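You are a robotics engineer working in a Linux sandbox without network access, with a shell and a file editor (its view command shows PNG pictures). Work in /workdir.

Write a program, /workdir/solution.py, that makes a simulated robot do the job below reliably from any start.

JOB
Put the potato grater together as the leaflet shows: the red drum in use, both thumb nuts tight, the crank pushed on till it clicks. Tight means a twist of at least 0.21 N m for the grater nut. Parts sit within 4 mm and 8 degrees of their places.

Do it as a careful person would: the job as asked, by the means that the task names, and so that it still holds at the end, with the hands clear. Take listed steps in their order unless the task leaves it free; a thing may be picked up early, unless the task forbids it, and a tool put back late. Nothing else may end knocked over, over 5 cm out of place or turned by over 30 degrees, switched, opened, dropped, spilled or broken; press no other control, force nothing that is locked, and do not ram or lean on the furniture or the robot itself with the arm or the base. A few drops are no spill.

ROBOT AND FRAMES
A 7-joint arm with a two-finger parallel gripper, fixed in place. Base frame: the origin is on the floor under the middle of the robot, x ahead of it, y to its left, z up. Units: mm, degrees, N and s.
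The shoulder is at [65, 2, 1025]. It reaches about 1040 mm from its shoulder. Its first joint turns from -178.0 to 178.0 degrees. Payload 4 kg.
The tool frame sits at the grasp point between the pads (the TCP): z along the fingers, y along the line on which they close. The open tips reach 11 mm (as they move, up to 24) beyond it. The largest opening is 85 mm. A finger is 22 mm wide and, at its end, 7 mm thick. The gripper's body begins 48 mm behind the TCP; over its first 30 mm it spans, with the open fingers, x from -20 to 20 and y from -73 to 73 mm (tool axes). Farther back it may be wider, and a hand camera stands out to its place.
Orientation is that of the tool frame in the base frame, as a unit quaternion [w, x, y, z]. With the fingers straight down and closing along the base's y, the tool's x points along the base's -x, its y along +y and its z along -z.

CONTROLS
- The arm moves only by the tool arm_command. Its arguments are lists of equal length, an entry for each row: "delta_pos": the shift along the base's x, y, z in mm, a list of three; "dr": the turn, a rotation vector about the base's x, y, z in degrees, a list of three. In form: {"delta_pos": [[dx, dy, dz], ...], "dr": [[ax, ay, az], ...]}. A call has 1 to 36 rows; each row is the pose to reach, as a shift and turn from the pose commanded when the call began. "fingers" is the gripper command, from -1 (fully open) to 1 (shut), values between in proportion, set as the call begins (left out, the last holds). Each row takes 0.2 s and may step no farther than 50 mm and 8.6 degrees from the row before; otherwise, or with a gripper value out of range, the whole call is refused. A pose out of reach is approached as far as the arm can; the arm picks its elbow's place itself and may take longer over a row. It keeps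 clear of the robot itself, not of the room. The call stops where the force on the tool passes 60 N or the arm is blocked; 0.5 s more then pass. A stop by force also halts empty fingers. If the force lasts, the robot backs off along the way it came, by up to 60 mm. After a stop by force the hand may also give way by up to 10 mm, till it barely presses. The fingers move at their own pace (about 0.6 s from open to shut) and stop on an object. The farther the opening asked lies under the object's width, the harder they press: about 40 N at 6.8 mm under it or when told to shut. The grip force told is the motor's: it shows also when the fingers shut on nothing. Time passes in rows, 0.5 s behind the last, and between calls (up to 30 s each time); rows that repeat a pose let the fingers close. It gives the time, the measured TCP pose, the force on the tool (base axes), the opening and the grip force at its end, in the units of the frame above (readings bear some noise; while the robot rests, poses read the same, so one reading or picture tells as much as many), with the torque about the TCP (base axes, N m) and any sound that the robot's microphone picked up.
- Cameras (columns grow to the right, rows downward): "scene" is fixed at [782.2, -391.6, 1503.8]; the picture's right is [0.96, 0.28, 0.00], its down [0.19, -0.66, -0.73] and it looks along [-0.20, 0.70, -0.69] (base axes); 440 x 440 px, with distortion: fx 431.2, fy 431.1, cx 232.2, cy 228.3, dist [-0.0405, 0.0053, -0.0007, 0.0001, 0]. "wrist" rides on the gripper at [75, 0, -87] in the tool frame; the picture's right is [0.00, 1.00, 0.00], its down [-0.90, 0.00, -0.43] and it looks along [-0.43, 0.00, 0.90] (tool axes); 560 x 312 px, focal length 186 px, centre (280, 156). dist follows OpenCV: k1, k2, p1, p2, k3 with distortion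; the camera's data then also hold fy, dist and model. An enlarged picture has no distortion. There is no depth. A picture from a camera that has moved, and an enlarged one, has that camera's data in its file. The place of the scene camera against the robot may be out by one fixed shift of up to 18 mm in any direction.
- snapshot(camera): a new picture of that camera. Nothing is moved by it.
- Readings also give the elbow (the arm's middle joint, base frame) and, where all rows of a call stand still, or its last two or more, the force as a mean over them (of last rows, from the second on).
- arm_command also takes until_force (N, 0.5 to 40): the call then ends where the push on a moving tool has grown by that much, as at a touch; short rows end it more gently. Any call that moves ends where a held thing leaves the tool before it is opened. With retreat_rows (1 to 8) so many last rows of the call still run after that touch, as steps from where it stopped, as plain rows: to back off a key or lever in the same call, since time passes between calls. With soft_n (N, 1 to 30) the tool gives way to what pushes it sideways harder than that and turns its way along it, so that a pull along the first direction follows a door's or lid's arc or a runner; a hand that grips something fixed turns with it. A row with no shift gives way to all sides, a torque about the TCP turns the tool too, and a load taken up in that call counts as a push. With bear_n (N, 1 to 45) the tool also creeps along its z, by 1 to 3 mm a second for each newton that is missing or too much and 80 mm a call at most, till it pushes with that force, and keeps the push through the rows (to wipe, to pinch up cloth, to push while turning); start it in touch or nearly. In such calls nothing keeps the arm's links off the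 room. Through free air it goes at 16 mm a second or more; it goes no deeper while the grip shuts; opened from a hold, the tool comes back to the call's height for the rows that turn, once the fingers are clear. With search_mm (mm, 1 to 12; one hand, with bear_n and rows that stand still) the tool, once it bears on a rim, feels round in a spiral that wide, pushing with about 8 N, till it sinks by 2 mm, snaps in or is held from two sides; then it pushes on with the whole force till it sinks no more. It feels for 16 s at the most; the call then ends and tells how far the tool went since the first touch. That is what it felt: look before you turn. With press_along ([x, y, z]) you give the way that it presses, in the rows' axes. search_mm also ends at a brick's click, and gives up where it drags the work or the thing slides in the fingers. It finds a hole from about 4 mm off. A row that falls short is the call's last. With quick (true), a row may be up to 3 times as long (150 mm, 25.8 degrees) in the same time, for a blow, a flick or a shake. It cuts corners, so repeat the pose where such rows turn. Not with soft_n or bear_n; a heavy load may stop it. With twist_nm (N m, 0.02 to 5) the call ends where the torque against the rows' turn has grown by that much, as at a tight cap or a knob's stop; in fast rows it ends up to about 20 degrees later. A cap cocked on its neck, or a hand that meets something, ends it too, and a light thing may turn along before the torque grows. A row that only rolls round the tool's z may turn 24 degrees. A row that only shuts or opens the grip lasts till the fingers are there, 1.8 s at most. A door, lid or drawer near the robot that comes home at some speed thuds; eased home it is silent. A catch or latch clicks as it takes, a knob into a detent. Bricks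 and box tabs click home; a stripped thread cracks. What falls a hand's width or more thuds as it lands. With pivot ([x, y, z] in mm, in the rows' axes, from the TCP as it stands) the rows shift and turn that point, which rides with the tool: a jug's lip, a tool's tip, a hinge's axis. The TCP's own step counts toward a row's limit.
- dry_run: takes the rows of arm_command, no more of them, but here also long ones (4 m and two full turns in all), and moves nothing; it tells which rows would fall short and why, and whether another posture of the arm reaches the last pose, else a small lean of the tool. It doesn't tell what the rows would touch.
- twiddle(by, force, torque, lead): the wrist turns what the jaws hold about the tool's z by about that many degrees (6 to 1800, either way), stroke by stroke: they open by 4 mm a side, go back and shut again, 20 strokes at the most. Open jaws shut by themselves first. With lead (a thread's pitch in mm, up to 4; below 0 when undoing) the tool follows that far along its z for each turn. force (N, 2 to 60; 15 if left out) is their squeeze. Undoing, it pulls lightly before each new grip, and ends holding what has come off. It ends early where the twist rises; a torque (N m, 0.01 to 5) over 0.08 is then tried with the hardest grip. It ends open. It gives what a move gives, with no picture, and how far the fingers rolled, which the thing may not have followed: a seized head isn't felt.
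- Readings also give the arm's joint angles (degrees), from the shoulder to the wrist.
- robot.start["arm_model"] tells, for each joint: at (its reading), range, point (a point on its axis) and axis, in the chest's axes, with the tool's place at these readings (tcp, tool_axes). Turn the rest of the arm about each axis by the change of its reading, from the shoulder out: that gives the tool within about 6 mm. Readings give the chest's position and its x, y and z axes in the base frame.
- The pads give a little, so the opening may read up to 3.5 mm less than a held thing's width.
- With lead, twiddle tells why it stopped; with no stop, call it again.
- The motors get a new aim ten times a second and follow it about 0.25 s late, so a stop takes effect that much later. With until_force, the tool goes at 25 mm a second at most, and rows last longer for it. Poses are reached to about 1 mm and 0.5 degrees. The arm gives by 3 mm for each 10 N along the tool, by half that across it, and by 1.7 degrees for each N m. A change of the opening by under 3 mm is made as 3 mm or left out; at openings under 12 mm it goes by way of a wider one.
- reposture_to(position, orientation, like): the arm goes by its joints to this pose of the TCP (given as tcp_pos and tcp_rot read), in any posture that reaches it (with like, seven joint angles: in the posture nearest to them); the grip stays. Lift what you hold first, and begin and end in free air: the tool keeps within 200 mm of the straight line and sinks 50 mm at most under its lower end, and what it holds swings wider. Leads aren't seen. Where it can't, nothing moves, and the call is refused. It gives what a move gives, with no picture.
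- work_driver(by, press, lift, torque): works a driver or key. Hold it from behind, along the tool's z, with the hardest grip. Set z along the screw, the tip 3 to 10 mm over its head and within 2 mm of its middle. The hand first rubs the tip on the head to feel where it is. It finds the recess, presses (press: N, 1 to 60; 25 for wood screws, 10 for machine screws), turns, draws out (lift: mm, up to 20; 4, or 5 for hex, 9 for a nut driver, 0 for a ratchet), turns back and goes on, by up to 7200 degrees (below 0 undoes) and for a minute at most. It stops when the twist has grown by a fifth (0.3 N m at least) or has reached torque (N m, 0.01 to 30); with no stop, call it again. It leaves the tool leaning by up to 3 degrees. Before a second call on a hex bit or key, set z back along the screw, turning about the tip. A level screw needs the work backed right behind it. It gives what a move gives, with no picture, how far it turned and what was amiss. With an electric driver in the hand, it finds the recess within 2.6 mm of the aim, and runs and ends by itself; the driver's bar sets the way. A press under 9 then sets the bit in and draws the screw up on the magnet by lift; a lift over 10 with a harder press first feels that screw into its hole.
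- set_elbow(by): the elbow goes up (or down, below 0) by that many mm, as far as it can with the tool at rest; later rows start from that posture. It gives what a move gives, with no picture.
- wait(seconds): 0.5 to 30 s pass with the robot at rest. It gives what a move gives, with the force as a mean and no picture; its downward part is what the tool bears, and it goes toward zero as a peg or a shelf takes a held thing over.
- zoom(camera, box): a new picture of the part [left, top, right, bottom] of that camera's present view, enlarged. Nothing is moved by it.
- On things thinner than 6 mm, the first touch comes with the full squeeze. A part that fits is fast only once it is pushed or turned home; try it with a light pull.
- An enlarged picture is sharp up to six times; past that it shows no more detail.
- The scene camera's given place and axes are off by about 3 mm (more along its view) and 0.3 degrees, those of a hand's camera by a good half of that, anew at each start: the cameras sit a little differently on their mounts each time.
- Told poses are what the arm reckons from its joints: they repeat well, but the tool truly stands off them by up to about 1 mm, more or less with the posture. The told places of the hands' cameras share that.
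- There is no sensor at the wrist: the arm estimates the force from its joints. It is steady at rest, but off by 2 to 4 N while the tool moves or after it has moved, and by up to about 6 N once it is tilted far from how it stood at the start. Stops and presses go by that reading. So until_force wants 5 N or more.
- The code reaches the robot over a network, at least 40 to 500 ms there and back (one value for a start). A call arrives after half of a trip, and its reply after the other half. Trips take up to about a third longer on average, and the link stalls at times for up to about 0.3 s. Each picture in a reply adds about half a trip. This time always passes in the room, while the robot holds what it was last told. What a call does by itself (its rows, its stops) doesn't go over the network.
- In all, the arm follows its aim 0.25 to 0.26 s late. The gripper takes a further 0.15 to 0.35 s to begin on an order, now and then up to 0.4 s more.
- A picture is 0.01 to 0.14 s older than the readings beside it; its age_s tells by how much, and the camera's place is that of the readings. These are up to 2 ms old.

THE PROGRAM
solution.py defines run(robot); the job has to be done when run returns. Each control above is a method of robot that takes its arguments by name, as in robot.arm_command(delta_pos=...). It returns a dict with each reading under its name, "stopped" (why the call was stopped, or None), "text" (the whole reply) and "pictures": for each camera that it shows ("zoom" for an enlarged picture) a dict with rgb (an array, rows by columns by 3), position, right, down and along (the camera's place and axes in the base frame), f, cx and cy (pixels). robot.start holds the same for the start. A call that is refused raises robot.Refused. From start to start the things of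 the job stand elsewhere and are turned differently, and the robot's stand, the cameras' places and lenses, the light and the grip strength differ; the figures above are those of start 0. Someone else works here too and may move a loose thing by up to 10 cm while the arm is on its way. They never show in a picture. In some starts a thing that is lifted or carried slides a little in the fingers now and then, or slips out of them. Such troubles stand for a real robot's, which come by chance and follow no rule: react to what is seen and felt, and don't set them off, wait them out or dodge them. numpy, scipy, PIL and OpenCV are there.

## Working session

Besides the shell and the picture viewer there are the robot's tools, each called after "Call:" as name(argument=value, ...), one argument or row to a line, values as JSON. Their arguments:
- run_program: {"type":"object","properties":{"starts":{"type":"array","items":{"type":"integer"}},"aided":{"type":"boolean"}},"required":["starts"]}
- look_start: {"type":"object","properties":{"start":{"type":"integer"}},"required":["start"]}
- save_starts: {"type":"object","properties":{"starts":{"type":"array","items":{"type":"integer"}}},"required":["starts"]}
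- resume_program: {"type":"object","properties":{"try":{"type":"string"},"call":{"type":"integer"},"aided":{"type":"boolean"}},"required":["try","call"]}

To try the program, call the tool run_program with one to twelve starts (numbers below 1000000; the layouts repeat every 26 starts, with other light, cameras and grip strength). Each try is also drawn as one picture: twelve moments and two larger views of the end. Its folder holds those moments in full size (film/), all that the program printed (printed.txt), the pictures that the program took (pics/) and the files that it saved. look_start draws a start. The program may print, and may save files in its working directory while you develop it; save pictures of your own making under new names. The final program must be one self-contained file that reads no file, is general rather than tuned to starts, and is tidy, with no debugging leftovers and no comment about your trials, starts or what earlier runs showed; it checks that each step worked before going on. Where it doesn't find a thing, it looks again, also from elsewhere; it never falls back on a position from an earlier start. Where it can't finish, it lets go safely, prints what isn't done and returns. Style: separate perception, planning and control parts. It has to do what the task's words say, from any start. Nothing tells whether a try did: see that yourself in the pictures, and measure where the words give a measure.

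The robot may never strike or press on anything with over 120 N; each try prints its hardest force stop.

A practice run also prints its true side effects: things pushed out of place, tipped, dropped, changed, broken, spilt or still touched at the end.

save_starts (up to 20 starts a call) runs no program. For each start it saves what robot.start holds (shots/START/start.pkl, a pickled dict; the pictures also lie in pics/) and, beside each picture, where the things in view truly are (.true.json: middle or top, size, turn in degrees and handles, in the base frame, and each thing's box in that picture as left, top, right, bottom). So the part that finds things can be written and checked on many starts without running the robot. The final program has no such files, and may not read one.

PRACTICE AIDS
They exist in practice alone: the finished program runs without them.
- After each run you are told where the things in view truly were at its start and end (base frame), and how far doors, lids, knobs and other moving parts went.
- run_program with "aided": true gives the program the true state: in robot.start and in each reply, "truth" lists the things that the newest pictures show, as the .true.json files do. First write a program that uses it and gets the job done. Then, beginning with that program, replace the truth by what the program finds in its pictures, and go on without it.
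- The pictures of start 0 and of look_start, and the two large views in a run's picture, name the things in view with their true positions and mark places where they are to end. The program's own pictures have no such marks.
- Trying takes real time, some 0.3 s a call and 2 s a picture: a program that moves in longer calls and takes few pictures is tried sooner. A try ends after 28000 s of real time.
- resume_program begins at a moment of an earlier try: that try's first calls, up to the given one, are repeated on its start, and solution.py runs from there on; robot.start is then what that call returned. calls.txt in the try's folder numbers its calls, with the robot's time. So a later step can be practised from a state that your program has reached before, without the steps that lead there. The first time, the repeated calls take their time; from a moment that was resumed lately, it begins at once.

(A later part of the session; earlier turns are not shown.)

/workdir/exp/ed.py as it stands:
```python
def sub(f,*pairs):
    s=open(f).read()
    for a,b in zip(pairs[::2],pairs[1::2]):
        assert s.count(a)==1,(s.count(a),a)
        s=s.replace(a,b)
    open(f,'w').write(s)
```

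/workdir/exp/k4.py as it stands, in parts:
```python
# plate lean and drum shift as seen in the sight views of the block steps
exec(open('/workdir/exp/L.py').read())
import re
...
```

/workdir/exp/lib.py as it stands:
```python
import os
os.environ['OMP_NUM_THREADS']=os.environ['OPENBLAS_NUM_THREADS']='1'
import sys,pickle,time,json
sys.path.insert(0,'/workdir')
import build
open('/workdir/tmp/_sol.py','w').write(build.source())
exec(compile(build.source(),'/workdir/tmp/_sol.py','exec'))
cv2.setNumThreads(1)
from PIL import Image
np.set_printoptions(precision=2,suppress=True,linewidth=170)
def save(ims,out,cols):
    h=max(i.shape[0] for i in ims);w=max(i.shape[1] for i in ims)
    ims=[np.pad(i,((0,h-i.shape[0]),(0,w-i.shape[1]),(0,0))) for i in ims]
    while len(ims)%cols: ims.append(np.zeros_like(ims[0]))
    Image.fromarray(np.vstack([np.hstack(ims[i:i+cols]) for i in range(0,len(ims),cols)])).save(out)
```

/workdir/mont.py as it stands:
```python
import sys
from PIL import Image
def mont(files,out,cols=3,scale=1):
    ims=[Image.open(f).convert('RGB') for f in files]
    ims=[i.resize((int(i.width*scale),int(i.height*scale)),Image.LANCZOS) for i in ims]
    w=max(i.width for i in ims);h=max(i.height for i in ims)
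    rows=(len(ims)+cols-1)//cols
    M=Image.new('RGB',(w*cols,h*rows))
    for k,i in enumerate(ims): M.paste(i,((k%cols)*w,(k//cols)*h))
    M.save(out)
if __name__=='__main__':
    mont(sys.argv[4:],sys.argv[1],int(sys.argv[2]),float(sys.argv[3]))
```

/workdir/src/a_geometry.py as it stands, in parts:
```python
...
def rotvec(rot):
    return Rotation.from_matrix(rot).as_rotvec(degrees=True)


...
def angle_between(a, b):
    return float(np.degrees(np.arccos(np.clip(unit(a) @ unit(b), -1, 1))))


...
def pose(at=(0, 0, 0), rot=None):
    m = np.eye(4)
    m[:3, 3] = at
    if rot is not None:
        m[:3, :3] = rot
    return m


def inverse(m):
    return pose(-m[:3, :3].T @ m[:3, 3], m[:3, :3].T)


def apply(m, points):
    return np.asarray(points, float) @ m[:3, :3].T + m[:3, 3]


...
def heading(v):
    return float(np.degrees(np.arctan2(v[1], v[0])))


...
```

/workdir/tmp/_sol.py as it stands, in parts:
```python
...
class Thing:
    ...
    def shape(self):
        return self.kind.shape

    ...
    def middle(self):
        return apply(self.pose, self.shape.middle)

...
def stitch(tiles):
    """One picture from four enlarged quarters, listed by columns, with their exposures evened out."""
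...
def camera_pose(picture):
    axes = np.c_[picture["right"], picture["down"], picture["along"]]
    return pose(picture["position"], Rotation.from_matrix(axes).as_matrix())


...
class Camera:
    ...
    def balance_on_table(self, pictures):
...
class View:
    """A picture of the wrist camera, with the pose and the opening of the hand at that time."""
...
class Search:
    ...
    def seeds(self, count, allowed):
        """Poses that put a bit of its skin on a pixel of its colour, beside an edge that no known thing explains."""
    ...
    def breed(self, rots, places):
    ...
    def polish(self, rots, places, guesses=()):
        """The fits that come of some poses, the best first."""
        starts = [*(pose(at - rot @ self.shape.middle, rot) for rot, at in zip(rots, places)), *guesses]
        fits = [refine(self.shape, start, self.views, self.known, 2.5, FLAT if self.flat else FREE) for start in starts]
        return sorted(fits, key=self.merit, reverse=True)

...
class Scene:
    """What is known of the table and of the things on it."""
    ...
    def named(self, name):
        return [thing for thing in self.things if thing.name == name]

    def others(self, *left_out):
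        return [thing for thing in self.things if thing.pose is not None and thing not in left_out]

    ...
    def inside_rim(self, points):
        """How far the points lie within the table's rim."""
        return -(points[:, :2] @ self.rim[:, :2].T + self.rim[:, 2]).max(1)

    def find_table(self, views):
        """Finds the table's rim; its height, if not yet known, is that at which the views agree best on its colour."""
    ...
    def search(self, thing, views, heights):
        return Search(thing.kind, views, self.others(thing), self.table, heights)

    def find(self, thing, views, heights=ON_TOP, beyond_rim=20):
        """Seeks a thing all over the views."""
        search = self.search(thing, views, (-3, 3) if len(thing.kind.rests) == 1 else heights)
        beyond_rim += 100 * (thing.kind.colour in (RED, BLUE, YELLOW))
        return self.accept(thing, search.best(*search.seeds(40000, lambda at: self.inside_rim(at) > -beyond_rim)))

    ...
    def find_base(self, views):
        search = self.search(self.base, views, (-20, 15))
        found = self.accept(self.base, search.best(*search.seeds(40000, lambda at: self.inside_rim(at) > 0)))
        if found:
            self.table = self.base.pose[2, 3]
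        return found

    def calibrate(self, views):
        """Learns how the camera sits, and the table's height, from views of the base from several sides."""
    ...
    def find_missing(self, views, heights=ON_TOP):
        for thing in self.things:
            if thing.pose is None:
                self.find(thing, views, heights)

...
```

```bash
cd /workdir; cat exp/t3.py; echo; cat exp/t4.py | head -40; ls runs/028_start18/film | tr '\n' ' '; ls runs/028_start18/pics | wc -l
```

```text
exec(open('/workdir/exp/lib.py').read());exec(open('/workdir/exp/dbg.py').read())
def world(n):
    S=Scene();S.table,S.rim,P=pickle.load(open(f'tmp/world{n}.pkl','rb'))
    for t,p in zip(S.things,P):
        if p is not None: S.put(t,p)
    return S
def solve(S,P,th,seat):
    out=''
    for k in range(6):
        t=time.time();m=P.next_move(th,seat);moved=False
        for o in P.in_the_way(th,seat,m):
            a=P.aside(o,clear_of=[th.middle]);out+=f' <{o.name} in way: {a and a.seat.name}>'
            if a: S.put(o,a.goal);moved=True;break
        if moved: continue
        if m is None: return out+f' **{th.name} NONE**[{time.time()-t:.0f}s]',False
        put=m.goal@m.hold.tool
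        out+=f' {th.name[:3]}{"" if m.seat is seat else ">"+m.seat.name}({m.cost:.0f},{angle_between(m.pick[:3,2],-Z):.0f},{angle_between(put[:3,2],-Z):.0f})'+(f'[{time.time()-t:.0f}s]' if time.time()-t>3 else '')
        S.put(th,m.goal)
        if m.seat is seat: return out,True
    return out+' **LOOP**',False
if __name__=='__main__':
  for n in map(int,sys.argv[1:]):
    S=world(n);K=Kinematics(pickle.load(open(f'shots/{n}/start.pkl','rb')));P=Planner(S,K);t0=time.time();out=f'{n}:'
    if len(sys.argv)==2: print([apply(inverse(S.named('socket board')[0].pose),t.pose[:3,3]) for t in S.named('plate')+S.named('brush')])
    for s0 in SEATS:
        seat=s0.on(S.base);th=Job.choose(type('J',(),dict(scene=S,planner=P)),s0)
        if th.pose is None: out+=' MISSING';continue
        out+=solve(S,P,th,seat)[0]
        S.put(th,seat.pose);S.fitted[s0]=th
    print(out,f'{time.time()-t0:.0f}s')

# Monte Carlo: random rest poses near the boards; count planning failures
exec(open('/workdir/exp/t3.py').read().split("if __name__")[0])
rng=np.random.default_rng(int(sys.argv[1]));N=int(sys.argv[2]);names=sys.argv[3:]
res={}
for it in range(N):
    n=rng.integers(0,13);S=world(n);K=Kinematics(pickle.load(open(f'shots/{n}/start.pkl','rb')));P=Planner(S,K)
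    if it==0: KINDS={t.name:t.kind for t in S.things}
    for t in S.things: t.kind=KINDS[t.name]
    k=rng.choice([i for i,s in enumerate(SEATS) if not names or s.name.split()[-1] in names])
    for s0 in SEATS[:k]:
        th=[t for t in S.named(s0.name) if t not in S.fitted.values()][0];S.put(th,s0.on(S.base).pose);S.fitted[s0]=th
    th=[t for t in S.named(SEATS[k].name) if t not in S.fitted.values()][0]
    if th.pose is None: continue
    home=th.middle.copy()
    for _ in range(500):
        ups=[u for u in th.kind.rests if not(th.kind.topples and u[2])]
        up=ups[rng.integers(len(ups))];rot=turn(Z,rng.uniform(0,360))@turn_between(up,Z)
        at=home+np.r_[rng.normal(size=2)*70,0];at[2]=S.table
        for b in S.others():
            if b.name.endswith('board') and (b.shape.high[:2]-np.abs(apply(inverse(b.pose),at)[:2])).min()>0: at[2]+=10
        M=pose(at-(*(rot@th.shape.middle)[:2],(th.shape.corners@up).min()),rot)
        if S.inside_rim(at[None])[0]>20 and K.polar(at)[0]<880 and S.clearance(th.shape,shifted(M,2*Z),S.others(th),2)>1.5: break
    else: continue
    S.put(th,M);t=time.time();o,ok=solve(S,P,th,SEATS[k].on(S.base))
    res.setdefault(th.name,[]).append(ok)
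    if not ok or time.time()-t>15 or o.count('(')>3:
        print(n,k,th.name,'up',up,'r',round(K.polar(at)[0]),'h',round(at[2]-S.table),o,flush=True)
        if not ok: pickle.dump((n,k,M),open(f'tmp/fail_{sys.argv[1]}_{it}.pkl','wb'));print('   ->',it)
print({k:(sum(v),len(v)) for k,v in res.items()})
00_0s.png 01_39s.png 02_61s.png 03_137s.png 04_177s.png 05_227s.png 06_283s.png 07_354s.png 08_440s.png 09_733s.png 10_901s.png 11_1083s.png 834
```

Call:
save_starts(
  starts=[15,18],
)

```text
shots/15: start.pkl, pics/000_scene.true.json, pics/000_wrist.true.json
shots/18: start.pkl, pics/000_scene.true.json, pics/000_wrist.true.json
```

```bash
cd /workdir; export OMP_NUM_THREADS=1; ls runs/028_start15/pics | head -4 | tr '\n' ' '; cat runs/028_start15/pics/$(ls runs/028_start15/pics | grep json | sed -n 4p) | tr -d ' \n' | cut -c1-400; echo; head -9 runs/028_start15/calls.txt | tr '\n' '|'; python3 - <<'EOF'
import json
for t in json.load(open('/workdir/shots/15/pics/000_scene.true.json')):
    if 'board' in t['name'] or 'dish' in t['name'] or 'leaf' in t['name']: print({k:v for k,v in t.items() if k!='box'})
EOF
python3 mont.py tmp/m.png 2 0.7 runs/028_start15/film/11_*.png runs/028_start18/film/09_*.png
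```

```text
000_scene.json 000_scene.png 000_wrist.json 000_wrist.png {"position":[127.6,-560.8,1207.9],"right":[-0.2488,0.9686,0.0045],"down":[0.875,0.2227,0.4298],"along":[0.4152,0.1108,-0.903],"f":497.4,"cx":560.0,"cy":104.0,"age_s":0.044}

1 1.6 s arm_command|2 4.0 s reposture_to|3 4.1 s zoom|4 4.3 s zoom|5 4.4 s zoom|6 4.6 s zoom|7 6.6 s arm_command|8 6.7 s zoom|9 6.9 s zoom|Traceback (most recent call last):
  File "<stdin>", line 3, in <module>
TypeError: string indices must be integers, not 'str'
```

View /workdir/tmp/m.png

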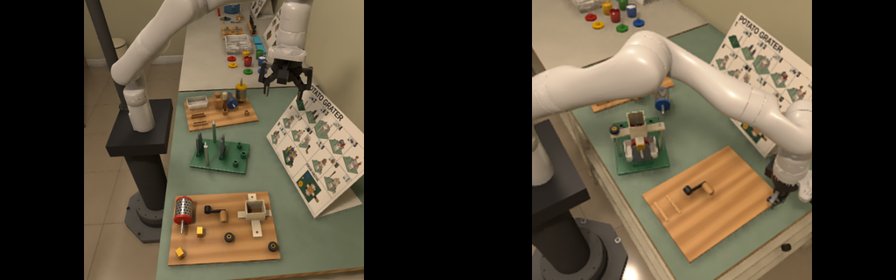

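```bash
cd /workdir; export OMP_NUM_THREADS=1; cat > exp/P.py <<'EOF'
# views of a pure run from its pics; survey(run) rebuilds the scene and saves tmp/worldN.pkl
exec(open('/workdir/exp/L.py').read())
def picture(run,c,name='zoom'):
    f=glob.glob(f'runs/{run}/pics/{c:03d}_*{name}*.json')[0];p=json.load(open(f));p['rgb']=np.array(Image.open(f[:-4]+'png').convert('RGB'));return p
def calls(run): return {int(l.split()[0]):(float(l.split()[1]),l.split()[3]) for l in open(f'runs/{run}/calls.txt')}
MOUNT=pickle.load(open('runs/026_start26/state074.pkl','rb'))['mount']
def as_view(p,cam,opening=85): return View(p,camera_pose(p)@inverse(MOUNT),opening,cam)
def groups(run):
    G=[];C=calls(run)
    for c in sorted(C):
        if C[c][1]=='zoom':
            if G and G[-1][-1]==c-1: G[-1].append(c)
            else: G.append([c])
    return G
def survey(run):
    S=Scene();G=groups(run);wide=lambda g:as_view(stitch([picture(run,c) for c in g]),S.camera)
    V=[wide(g) for g in G[:6]];S.camera.balance_on_table([v.rgb for v in V]);S.find_table(V);S.find_base(V);S.find(S.named('leaflet')[0],V)
    k=next(k for k in range(6,20) if len(G[k])==4);S.calibrate([as_view(picture(run,g[0]),S.camera) for g in G[6:k]])
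    V+=[wide(g) for g in G[k:k+6]];S.find_table(V);S.find(S.named('leaflet')[0],V);S.find_missing(V);S.find_missing(V)
    pickle.dump((S.table,S.rim,[t.pose for t in S.things]),open(f'tmp/world{run.split("start")[1]}.pkl','wb'))
    pickle.dump((S.camera.balance,S.camera.error),open(f'tmp/cam_{run}.pkl','wb'))
    return S
if __name__=='__main__' and sys.argv[0].endswith('P.py'):
    for run in sys.argv[1:]:
        S=survey(run);print(run,[(t.name,None if t.pose is None else (t.middle.round().tolist(),round(t.tilt))) for t in S.things if t.name in('base','dish','nut','plate')],[t.name for t in S.things if t.pose is None])
EOF
python3 exp/P.py 028_start15 & python3 exp/P.py 028_start18; wait; python3 exp/t3.py 15 18
```

```text
Traceback (most recent call last):
  File "/workdir/exp/P.py", line 25, in <module>
    S=survey(run);print(run,[(t.name,None if t.pose is None else (t.middle.round().tolist(),round(t.tilt))) for t in S.things if t.name in('base','dish','nut','plate')],[t.name for t in S.things if t.pose is None])
  File "/workdir/exp/P.py", line 17, in survey
    V=[wide(g) for g in G[:6]];S.camera.balance_on_table([v.rgb for v in V]);S.find_table(V);S.find_base(V);S.find(S.named('leaflet')[0],V)
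       ~~~~^^^
  File "/workdir/exp/P.py", line 16, in <lambda>
    S=Scene();G=groups(run);wide=lambda g:as_view(stitch([picture(run,c) for c in g]),S.camera)
                                                          ~~~~~~~^^^^^^^
  File "/workdir/exp/P.py", line 4, in picture
    f=glob.glob(f'runs/{run}/pics/{c:03d}_*{name}*.json')[0];p=json.load(open(f));p['rgb']=np.array(Image.open(f[:-4]+'png').convert('RGB'));return p
      ~~~~~~~~~~~~~~~~~~~~~~~~~~~~~~~~~~~~~~~~~~~~~~~~~~~^^^
IndexError: list index out of range
Traceback (most recent call last):
  File "/workdir/exp/P.py", line 25, in <module>
    S=survey(run);print(run,[(t.name,None if t.pose is None else (t.middle.round().tolist(),round(t.tilt))) for t in S.things if t.name in('base','dish','nut','plate')],[t.name for t in S.things if t.pose is None])
  File "/workdir/exp/P.py", line 17, in survey
    V=[wide(g) for g in G[:6]];S.camera.balance_on_table([v.rgb for v in V]);S.find_table(V);S.find_base(V);S.find(S.named('leaflet')[0],V)
       ~~~~^^^
  File "/workdir/exp/P.py", line 16, in <lambda>
    S=Scene();G=groups(run);wide=lambda g:as_view(stitch([picture(run,c) for c in g]),S.camera)
                                                          ~~~~~~~^^^^^^^
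  File "/workdir/exp/P.py", line 4, in picture
    f=glob.glob(f'runs/{run}/pics/{c:03d}_*{name}*.json')[0];p=json.load(open(f));p['rgb']=np.array(Image.open(f[:-4]+'png').convert('RGB'));return p
      ~~~~~~~~~~~~~~~~~~~~~~~~~~~~~~~~~~~~~~~~~~~~~~~~~~~^^^
IndexError: list index out of range
Traceback (most recent call last):
  File "/workdir/exp/t3.py", line 23, in <module>
    S=world(n);K=Kinematics(pickle.load(open(f'shots/{n}/start.pkl','rb')));P=Planner(S,K);t0=time.time();out=f'{n}:'
  File "/workdir/exp/t3.py", line 3, in world
    S=Scene();S.table,S.rim,P=pickle.load(open(f'tmp/world{n}.pkl','rb'))
                                          ~~~~^^^^^^^^^^^^^^^^^^^^^^^^^^
FileNotFoundError: [Errno 2] No such file or directory: 'tmp/world15.pkl'
```

```bash
cd /workdir; export OMP_NUM_THREADS=1; ls runs/028_start15/pics | sed -n '5,8p;$p' | tr '\n' ' '; grep -c zoom runs/028_start15/calls.txt; ls runs/028_start15/pics/*.png | wc -l; python3 - <<'EOF'
exec(open('/workdir/exp/ed.py').read())
sub('exp/P.py',"    f=glob.glob(f'runs/{run}/pics/{c:03d}_*{name}*.json')[0];","    C=calls(run);k=[x for x in sorted(C) if C[x][1]=='zoom'].index(c);f=sorted(f for f in glob.glob(f'runs/{run}/pics/*.json') if '/000_' not in f)[k];")
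EOF
python3 exp/P.py 028_start15 & python3 exp/P.py 028_start18; wait; python3 exp/t3.py 15 18
```

```text
003_zoom.json 003_zoom.png 004_zoom.json 004_zoom.png 378_zoom.png 193
195
028_start18 [('base', ([377.0, -71.0, 808.0], 0)), ('dish', ([362.0, 311.0, 765.0], 1)), ('plate', ([368.0, 175.0, 795.0], 0)), ('plate', ([374.0, 235.0, 795.0], 0)), ('nut', ([370.0, -467.0, 760.0], 1)), ('nut', ([588.0, -488.0, 752.0], 44))] []
028_start15 [('base', ([405.0, -223.0, 809.0], 0)), ('dish', ([640.0, -162.0, 799.0], 13)), ('plate', ([483.0, 131.0, 787.0], 33)), ('plate', ([386.0, 274.0, 783.0], 32)), ('nut', ([540.0, -623.0, 758.0], 3)), ('nut', ([412.0, -582.0, 759.0], 3))] ['parts board']
15: <blue drum in way: None> <yellow drum in way: spot> <blue drum in way: None> <brush in way: spot> <blue drum in way: None> <pusher in way: spot> <blue drum in way: None> **plate NONE**[1s] pla>spot(25,20,15) pla(14,60,30) dis>spot(24,24,60) dis(1,0,0) red(2,20,15) blo(5,1,0) blo(8,6,0) chu(1,0,0) nut>spot(11,13,15) nut(1,0,0) nut>spot(13,3,0) nut(1,0,0) cra(6,2,30) pus>spot(15,0,0) pus(8,60,30) bru(12,30,60) blu(7,60,30) yel(9,47,45) 13s
18: pla(0,0,0) pla(0,0,0) dis(1,1,0) red(1,16,15) blo(4,1,0) blo(4,3,0) chu(0,0,0) nut(0,1,0) nut>spot(15,11,45) nut(0,0,0) cra(6,14,15) pus(0,1,0) bru(0,0,0) blu(11,47,45) yel(0,1,0) 6s
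```

```bash
cd /workdir; export OMP_NUM_THREADS=1; cat > exp/k5.py <<'EOF'
exec(open('/workdir/exp/P.py').read())
run='028_start15';G=groups(run);print([len(g) for g in G[:30]])
S=Scene();S.table,S.rim,Ps=pickle.load(open('tmp/world15.pkl','rb'));S.camera.balance,S.camera.error=pickle.load(open(f'tmp/cam_{run}.pkl','rb'))
print(S.table,S.camera.balance,S.camera.error[:3,3],rotvec(S.camera.error[:3,:3]))
for t,p in zip(S.things,Ps): t.pose=p
print([(t.name[:6],t.middle.round().astype(int).tolist()) for t in S.others()])
pts=np.array([[300,131,740],[309,36,740],[264,-623,740],[526,141,740]]);print(S.inside_rim(pts))
W=[stitch([picture(run,c) for c in g])['rgb'] for g in G if len(g)==4][:12]
ims=[cv2.resize(W[k],(420,234)) for k in (1,3,5,6,8,10)]+[cv2.resize(picture(run,c)['rgb'],(420,234)) for c in (G[-2][0],G[-2][1],G[-1][0])]
save(ims,'tmp/m.png',3)
EOF
python3 exp/k5.py
```

```text
[4, 4, 4, 4, 4, 4, 1, 1, 1, 1, 1, 4, 4, 4, 4, 4, 4, 2, 2, 2, 2, 4, 4, 4, 4, 4, 4, 2, 2, 1]
741.8973980378393 [0.92 0.99 1.  ] [1.1  0.38 1.94] [0.   0.11 0.02]
[('base', [405, -223, 809]), ('socket', [397, -532, 756]), ('leafle', [746, -308, 875]), ('red dr', [271, -498, 778]), ('blue d', [463, 131, 779]), ('yellow', [525, 142, 804]), ('chute', [503, -504, 774]), ('dish', [640, -162, 799]), ('plate', [483, 131, 787]), ('plate', [386, 274, 783]), ('brush', [482, 135, 796]), ('crank', [373, -499, 761]), ('pusher', [427, 113, 783]), ('nut', [540, -623, 758]), ('nut', [412, -582, 759]), ('block', [323, -558, 763]), ('block', [264, -621, 762])]
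[100.75 109.75  64.75 136.32]
```

View /workdir/tmp/m.png

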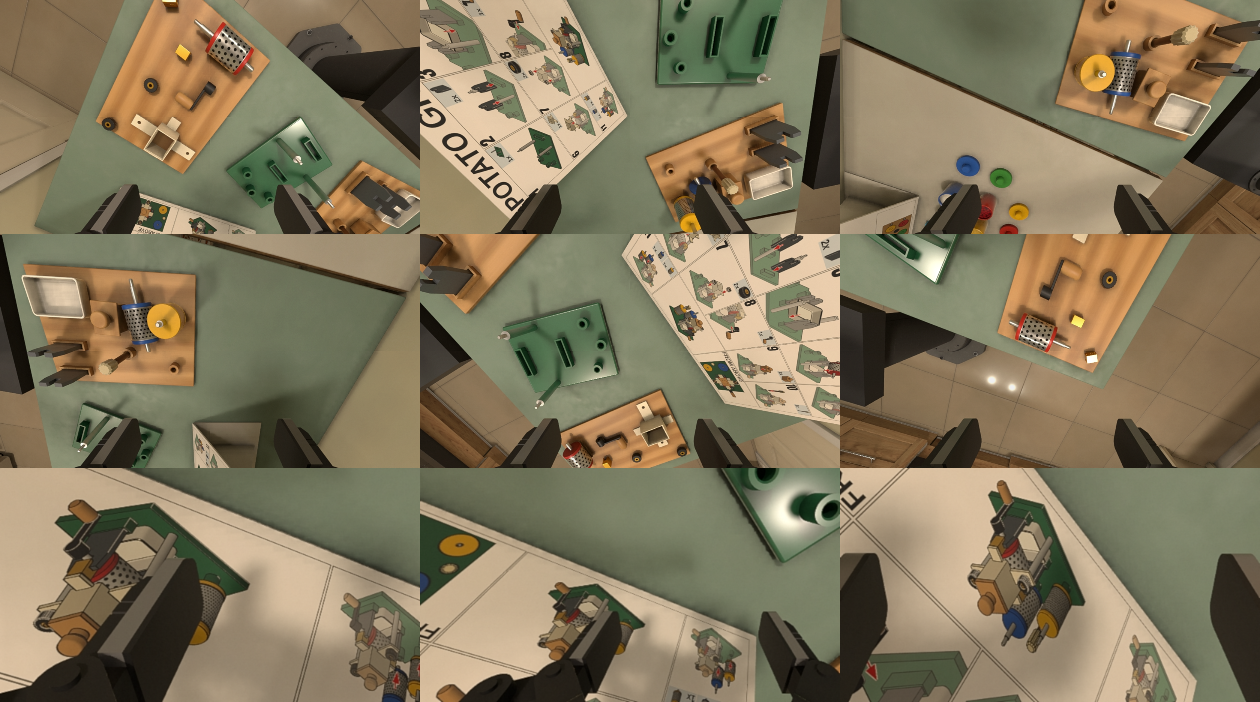

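```bash
cd /workdir; export OMP_NUM_THREADS=1; grep -n -A13 "^def socket_board_shape\|^def parts_board_shape" src/b_models.py | cut -d- -f2- | cut -c1-150 | grep -v '^$' | head -26; cat > exp/k6.py <<'EOF'
exec(open('/workdir/exp/P.py').read())
def setup(run):
    S=Scene();n=run.split('start')[1];S.table,S.rim,Ps=pickle.load(open(f'tmp/world{n}.pkl','rb'));S.camera.balance,S.camera.error=pickle.load(open(f'tmp/cam_{run}.pkl','rb'))
    S.things[0].pose=Ps[0];S.things[3].pose=Ps[3]
    return S,[as_view(stitch([picture(run,c) for c in g]),S.camera) for g in [g for g in groups(run) if len(g)==4][:12]]
for run in sys.argv[1:]:
    S,V=setup(run)
    for b in S.things[1:3]:
        se=S.search(b,V,(-3,3));r=se.breed(*se.seeds(40000,lambda at:S.inside_rim(at)>-20))
        print(b.name,[(round(float(s),2),fs(f),round(f.evidence,2),apply(f.pose,b.shape.middle)[:2].round().tolist(),round(heading(f.pose[:3,0]))) for s,f in [(s,se.polish(rr[None],p[None])[0]) for rr,p,s in list(zip(*r))[:5]]])
EOF
python3 exp/k6.py 028_start15
```

```text
33:def socket_board_shape():
    s = Shape(3.5)
    s.box((-120, 120), (-165, 165), (0, BOARD_TOP), WOOD, bevel=0.8)
    for x in SPARE_SLOTS:
        s.box((x - 9.7, x + 9.7), (-144, -76), (BOARD_TOP, 24), WOOD)
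        s.hole(oblong(6.2, 30.4, 24, (x, -110)))
    for at, outer, inner in ((SPARE_BRUSH_SOCKET, 12.3, 8.2), (SPARE_SOCKETS[0], 11.2, 5.6),
                             (SPARE_SOCKETS[1], 11.2, 5.6)):
        s.rod(outer, (BOARD_TOP, 34), WOOD, at, sides=20)
        s.hole(circle(inner, 34, at, sides=16))
    return s.finish()
46:def parts_board_shape():
    s = Shape(3.5)
    s.box((-120, 120), (-165, 165), (0, BOARD_TOP), WOOD, bevel=0.8)
    for y in (-150.5, -109.5):
        s.box((-74, -6), (y - 3, y + 3), (BOARD_TOP, 15), WOOD)
    return s.finish()
def leaflet_shape():
    s = Shape(9.0)
    sheet = pose((0, -95, 0), turn(X, 60))
    s.solid(apply(sheet, list(itertools.product((-210, 210), (5, 308), (-3, 0)))), WHITE)
    s.solid(apply(sheet, list(itertools.product((63, 155), (18, 84), (0, 0.5)))), GREEN)
    for top in (101, 277):
socket board [(0.45, 'q0.57 e0.51 c0.70 s15.1', np.float64(0.65), [412.0, 86.0], -81), (0.42, 'q0.61 e0.50 c0.80 s13.2', np.float64(0.63), [397.0, -532.0], 89), (0.39, 'q0.62 e0.51 c0.82 s12.6', np.float64(0.7), [397.0, -532.0], -91), (0.38, 'q0.51 e0.41 c0.69 s12.4', np.float64(0.06), [411.0, 85.0], 99), (0.29, 'q0.48 e0.37 c0.69 s12.0', np.float64(0.06), [397.0, -571.0], 90)]
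parts board [(0.63, 'q0.72 e0.67 c0.81 s8.9', np.float64(1.39), [397.0, -532.0], -91), (0.54, 'q0.67 e0.61 c0.79 s8.1', np.float64(0.94), [397.0, -532.0], 89), (0.42, 'q0.53 e0.43 c0.73 s8.2', np.float64(0.05), [412.0, 85.0], 99), (0.41, 'q0.55 e0.48 c0.68 s8.9', np.float64(0.31), [350.0, -531.0], -91), (0.39, 'q0.53 e0.43 c0.71 s9.0', np.float64(0.06), [412.0, 85.0], -81)]
```

```bash
cd /workdir; export OMP_NUM_THREADS=1; cat > exp/k7.py <<'EOF'
exec(open('/workdir/exp/P.py').read())
run=sys.argv[1];a,b=map(int,sys.argv[2:4]);C=calls(run);G=[g for g in groups(run) if a<=g[0]<=b]
for g in G:
    p=picture(run,g[0]);T=camera_pose(p)@inverse(MOUNT);print(g[0],len(g),int(C[g[0]][0]),T[:3,3].round().astype(int).tolist(),round(angle_between(T[:3,2],-Z)),end=' | ')
if len(sys.argv)>4:
    ims=[]
    for c in map(int,sys.argv[4:]):
        im=cv2.resize(picture(run,c)['rgb'],(336,187));cv2.putText(im,str(c),(3,16),0,.6,(255,255,255),2);ims.append(im)
    save(ims,'tmp/m.png',4)
EOF
grep twiddle runs/028_start18/calls.txt | tr '\n' ' '; python3 exp/k7.py 028_start18 385 500
```

```text
345 574.0 s twiddle 347 646.1 s twiddle 349 695.7 s twiddle 388 2 760 [596, -377, 817] 0 | 392 4 768 [361, -472, 1090] 0 | 397 4 771 [505, -341, 1090] 0 | 402 4 774 [595, -169, 1090] 0 | 407 4 778 [620, 24, 1091] 0 | 412 4 781 [578, 214, 1089] 0 | 417 4 784 [473, 379, 1090] 0 | 422 2 794 [258, -439, 835] 0 | 425 2 797 [120, -413, 811] 0 | 429 4 808 [532, 300, 1090] 0 | 434 4 812 [607, 122, 1090] 0 | 439 4 815 [614, -73, 1089] 0 | 444 4 818 [558, -258, 1090] 0 | 449 4 822 [438, -413, 1090] 0 | 454 4 825 [275, -518, 1089] 0 | 459 2 834 [481, -59, 962] 0 | 462 2 837 [439, -283, 863] 0 | 467 2 847 [552, -232, 929] 0 | 470 2 850 [351, -303, 872] 0 | 474 2 855 [281, -270, 841] 0 | 478 2 861 [201, -262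, 840] 0 | 482 4 867 [361, -472, 1091] 0 | 488 4 872 [505, -342, 1090] 0 | 493 4 875 [595, -168, 1089] 0 | 498 4 878 [620, 24, 1090] 0 | 
```

```bash
cd /workdir; export OMP_NUM_THREADS=1; python3 exp/k7.py 028_start18 350 388 $(python3 - <<'EOF'
C={int(l.split()[0]):l.split()[3] for l in open('/workdir/runs/028_start18/calls.txt')}
z=[c for c in sorted(C) if C[c]=='zoom' and 353<=c<=389];print(*z[-16:])
EOF
)
```

```text
350 1 695 [301, -84, 892] 1 | 355 2 702 [355, -104, 953] 0 | 358 2 705 [318, 31, 929] 0 | 362 2 712 [471, -501, 810] 0 | 365 2 717 [592, -370, 809] 0 | 369 1 724 [577, -494, 822] 10 | 379 1 741 [515, -515, 873] 0 | 382 1 750 [601, -422, 873] 0 | 384 2 753 [591, -301, 817] 0 | 388 2 760 [596, -377, 817] 0 | 
```

View /workdir/tmp/m.png

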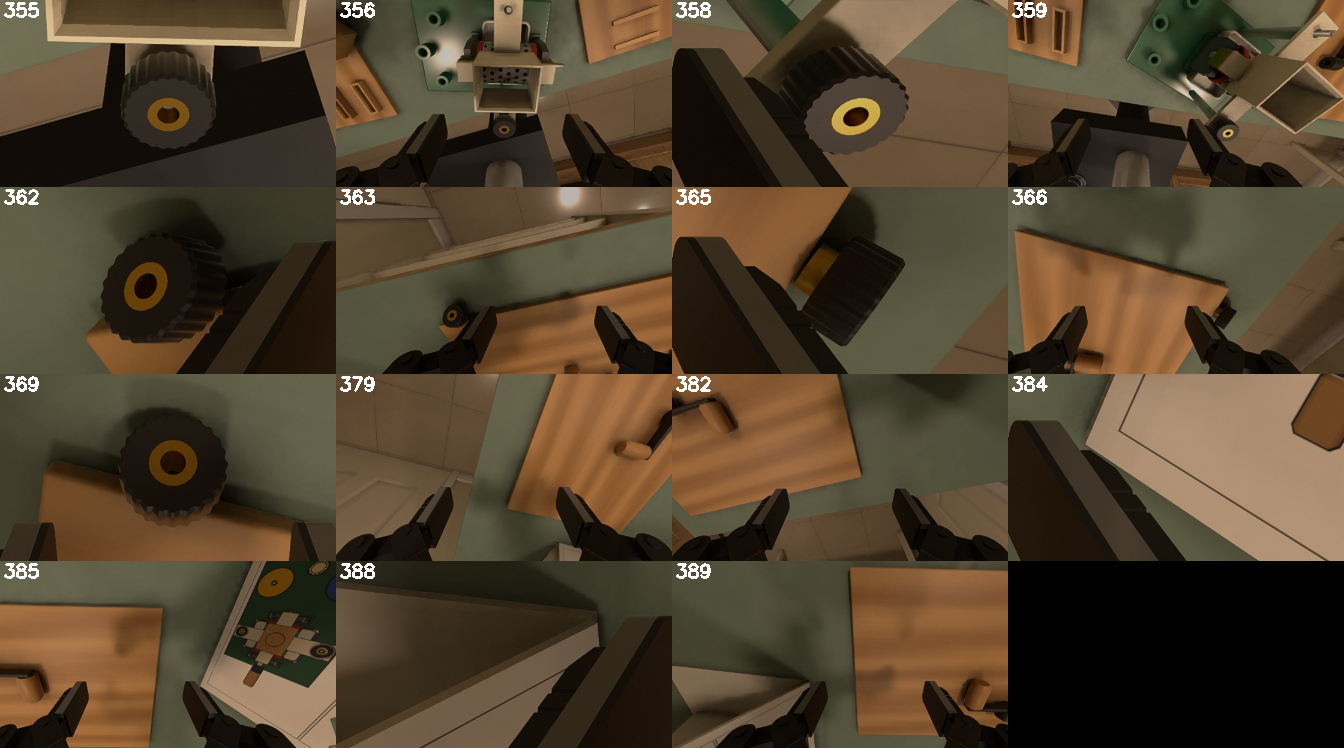

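```bash
cd /workdir; wc -l src/*.py
```

```text
   295 src/a_geometry.py
   187 src/b_models.py
   194 src/c_kinds.py
   504 src/d_vision.py
   231 src/e_scene.py
   491 src/f_plan.py
    89 src/g_arm.py
   589 src/h_job.py
  2580 total
```

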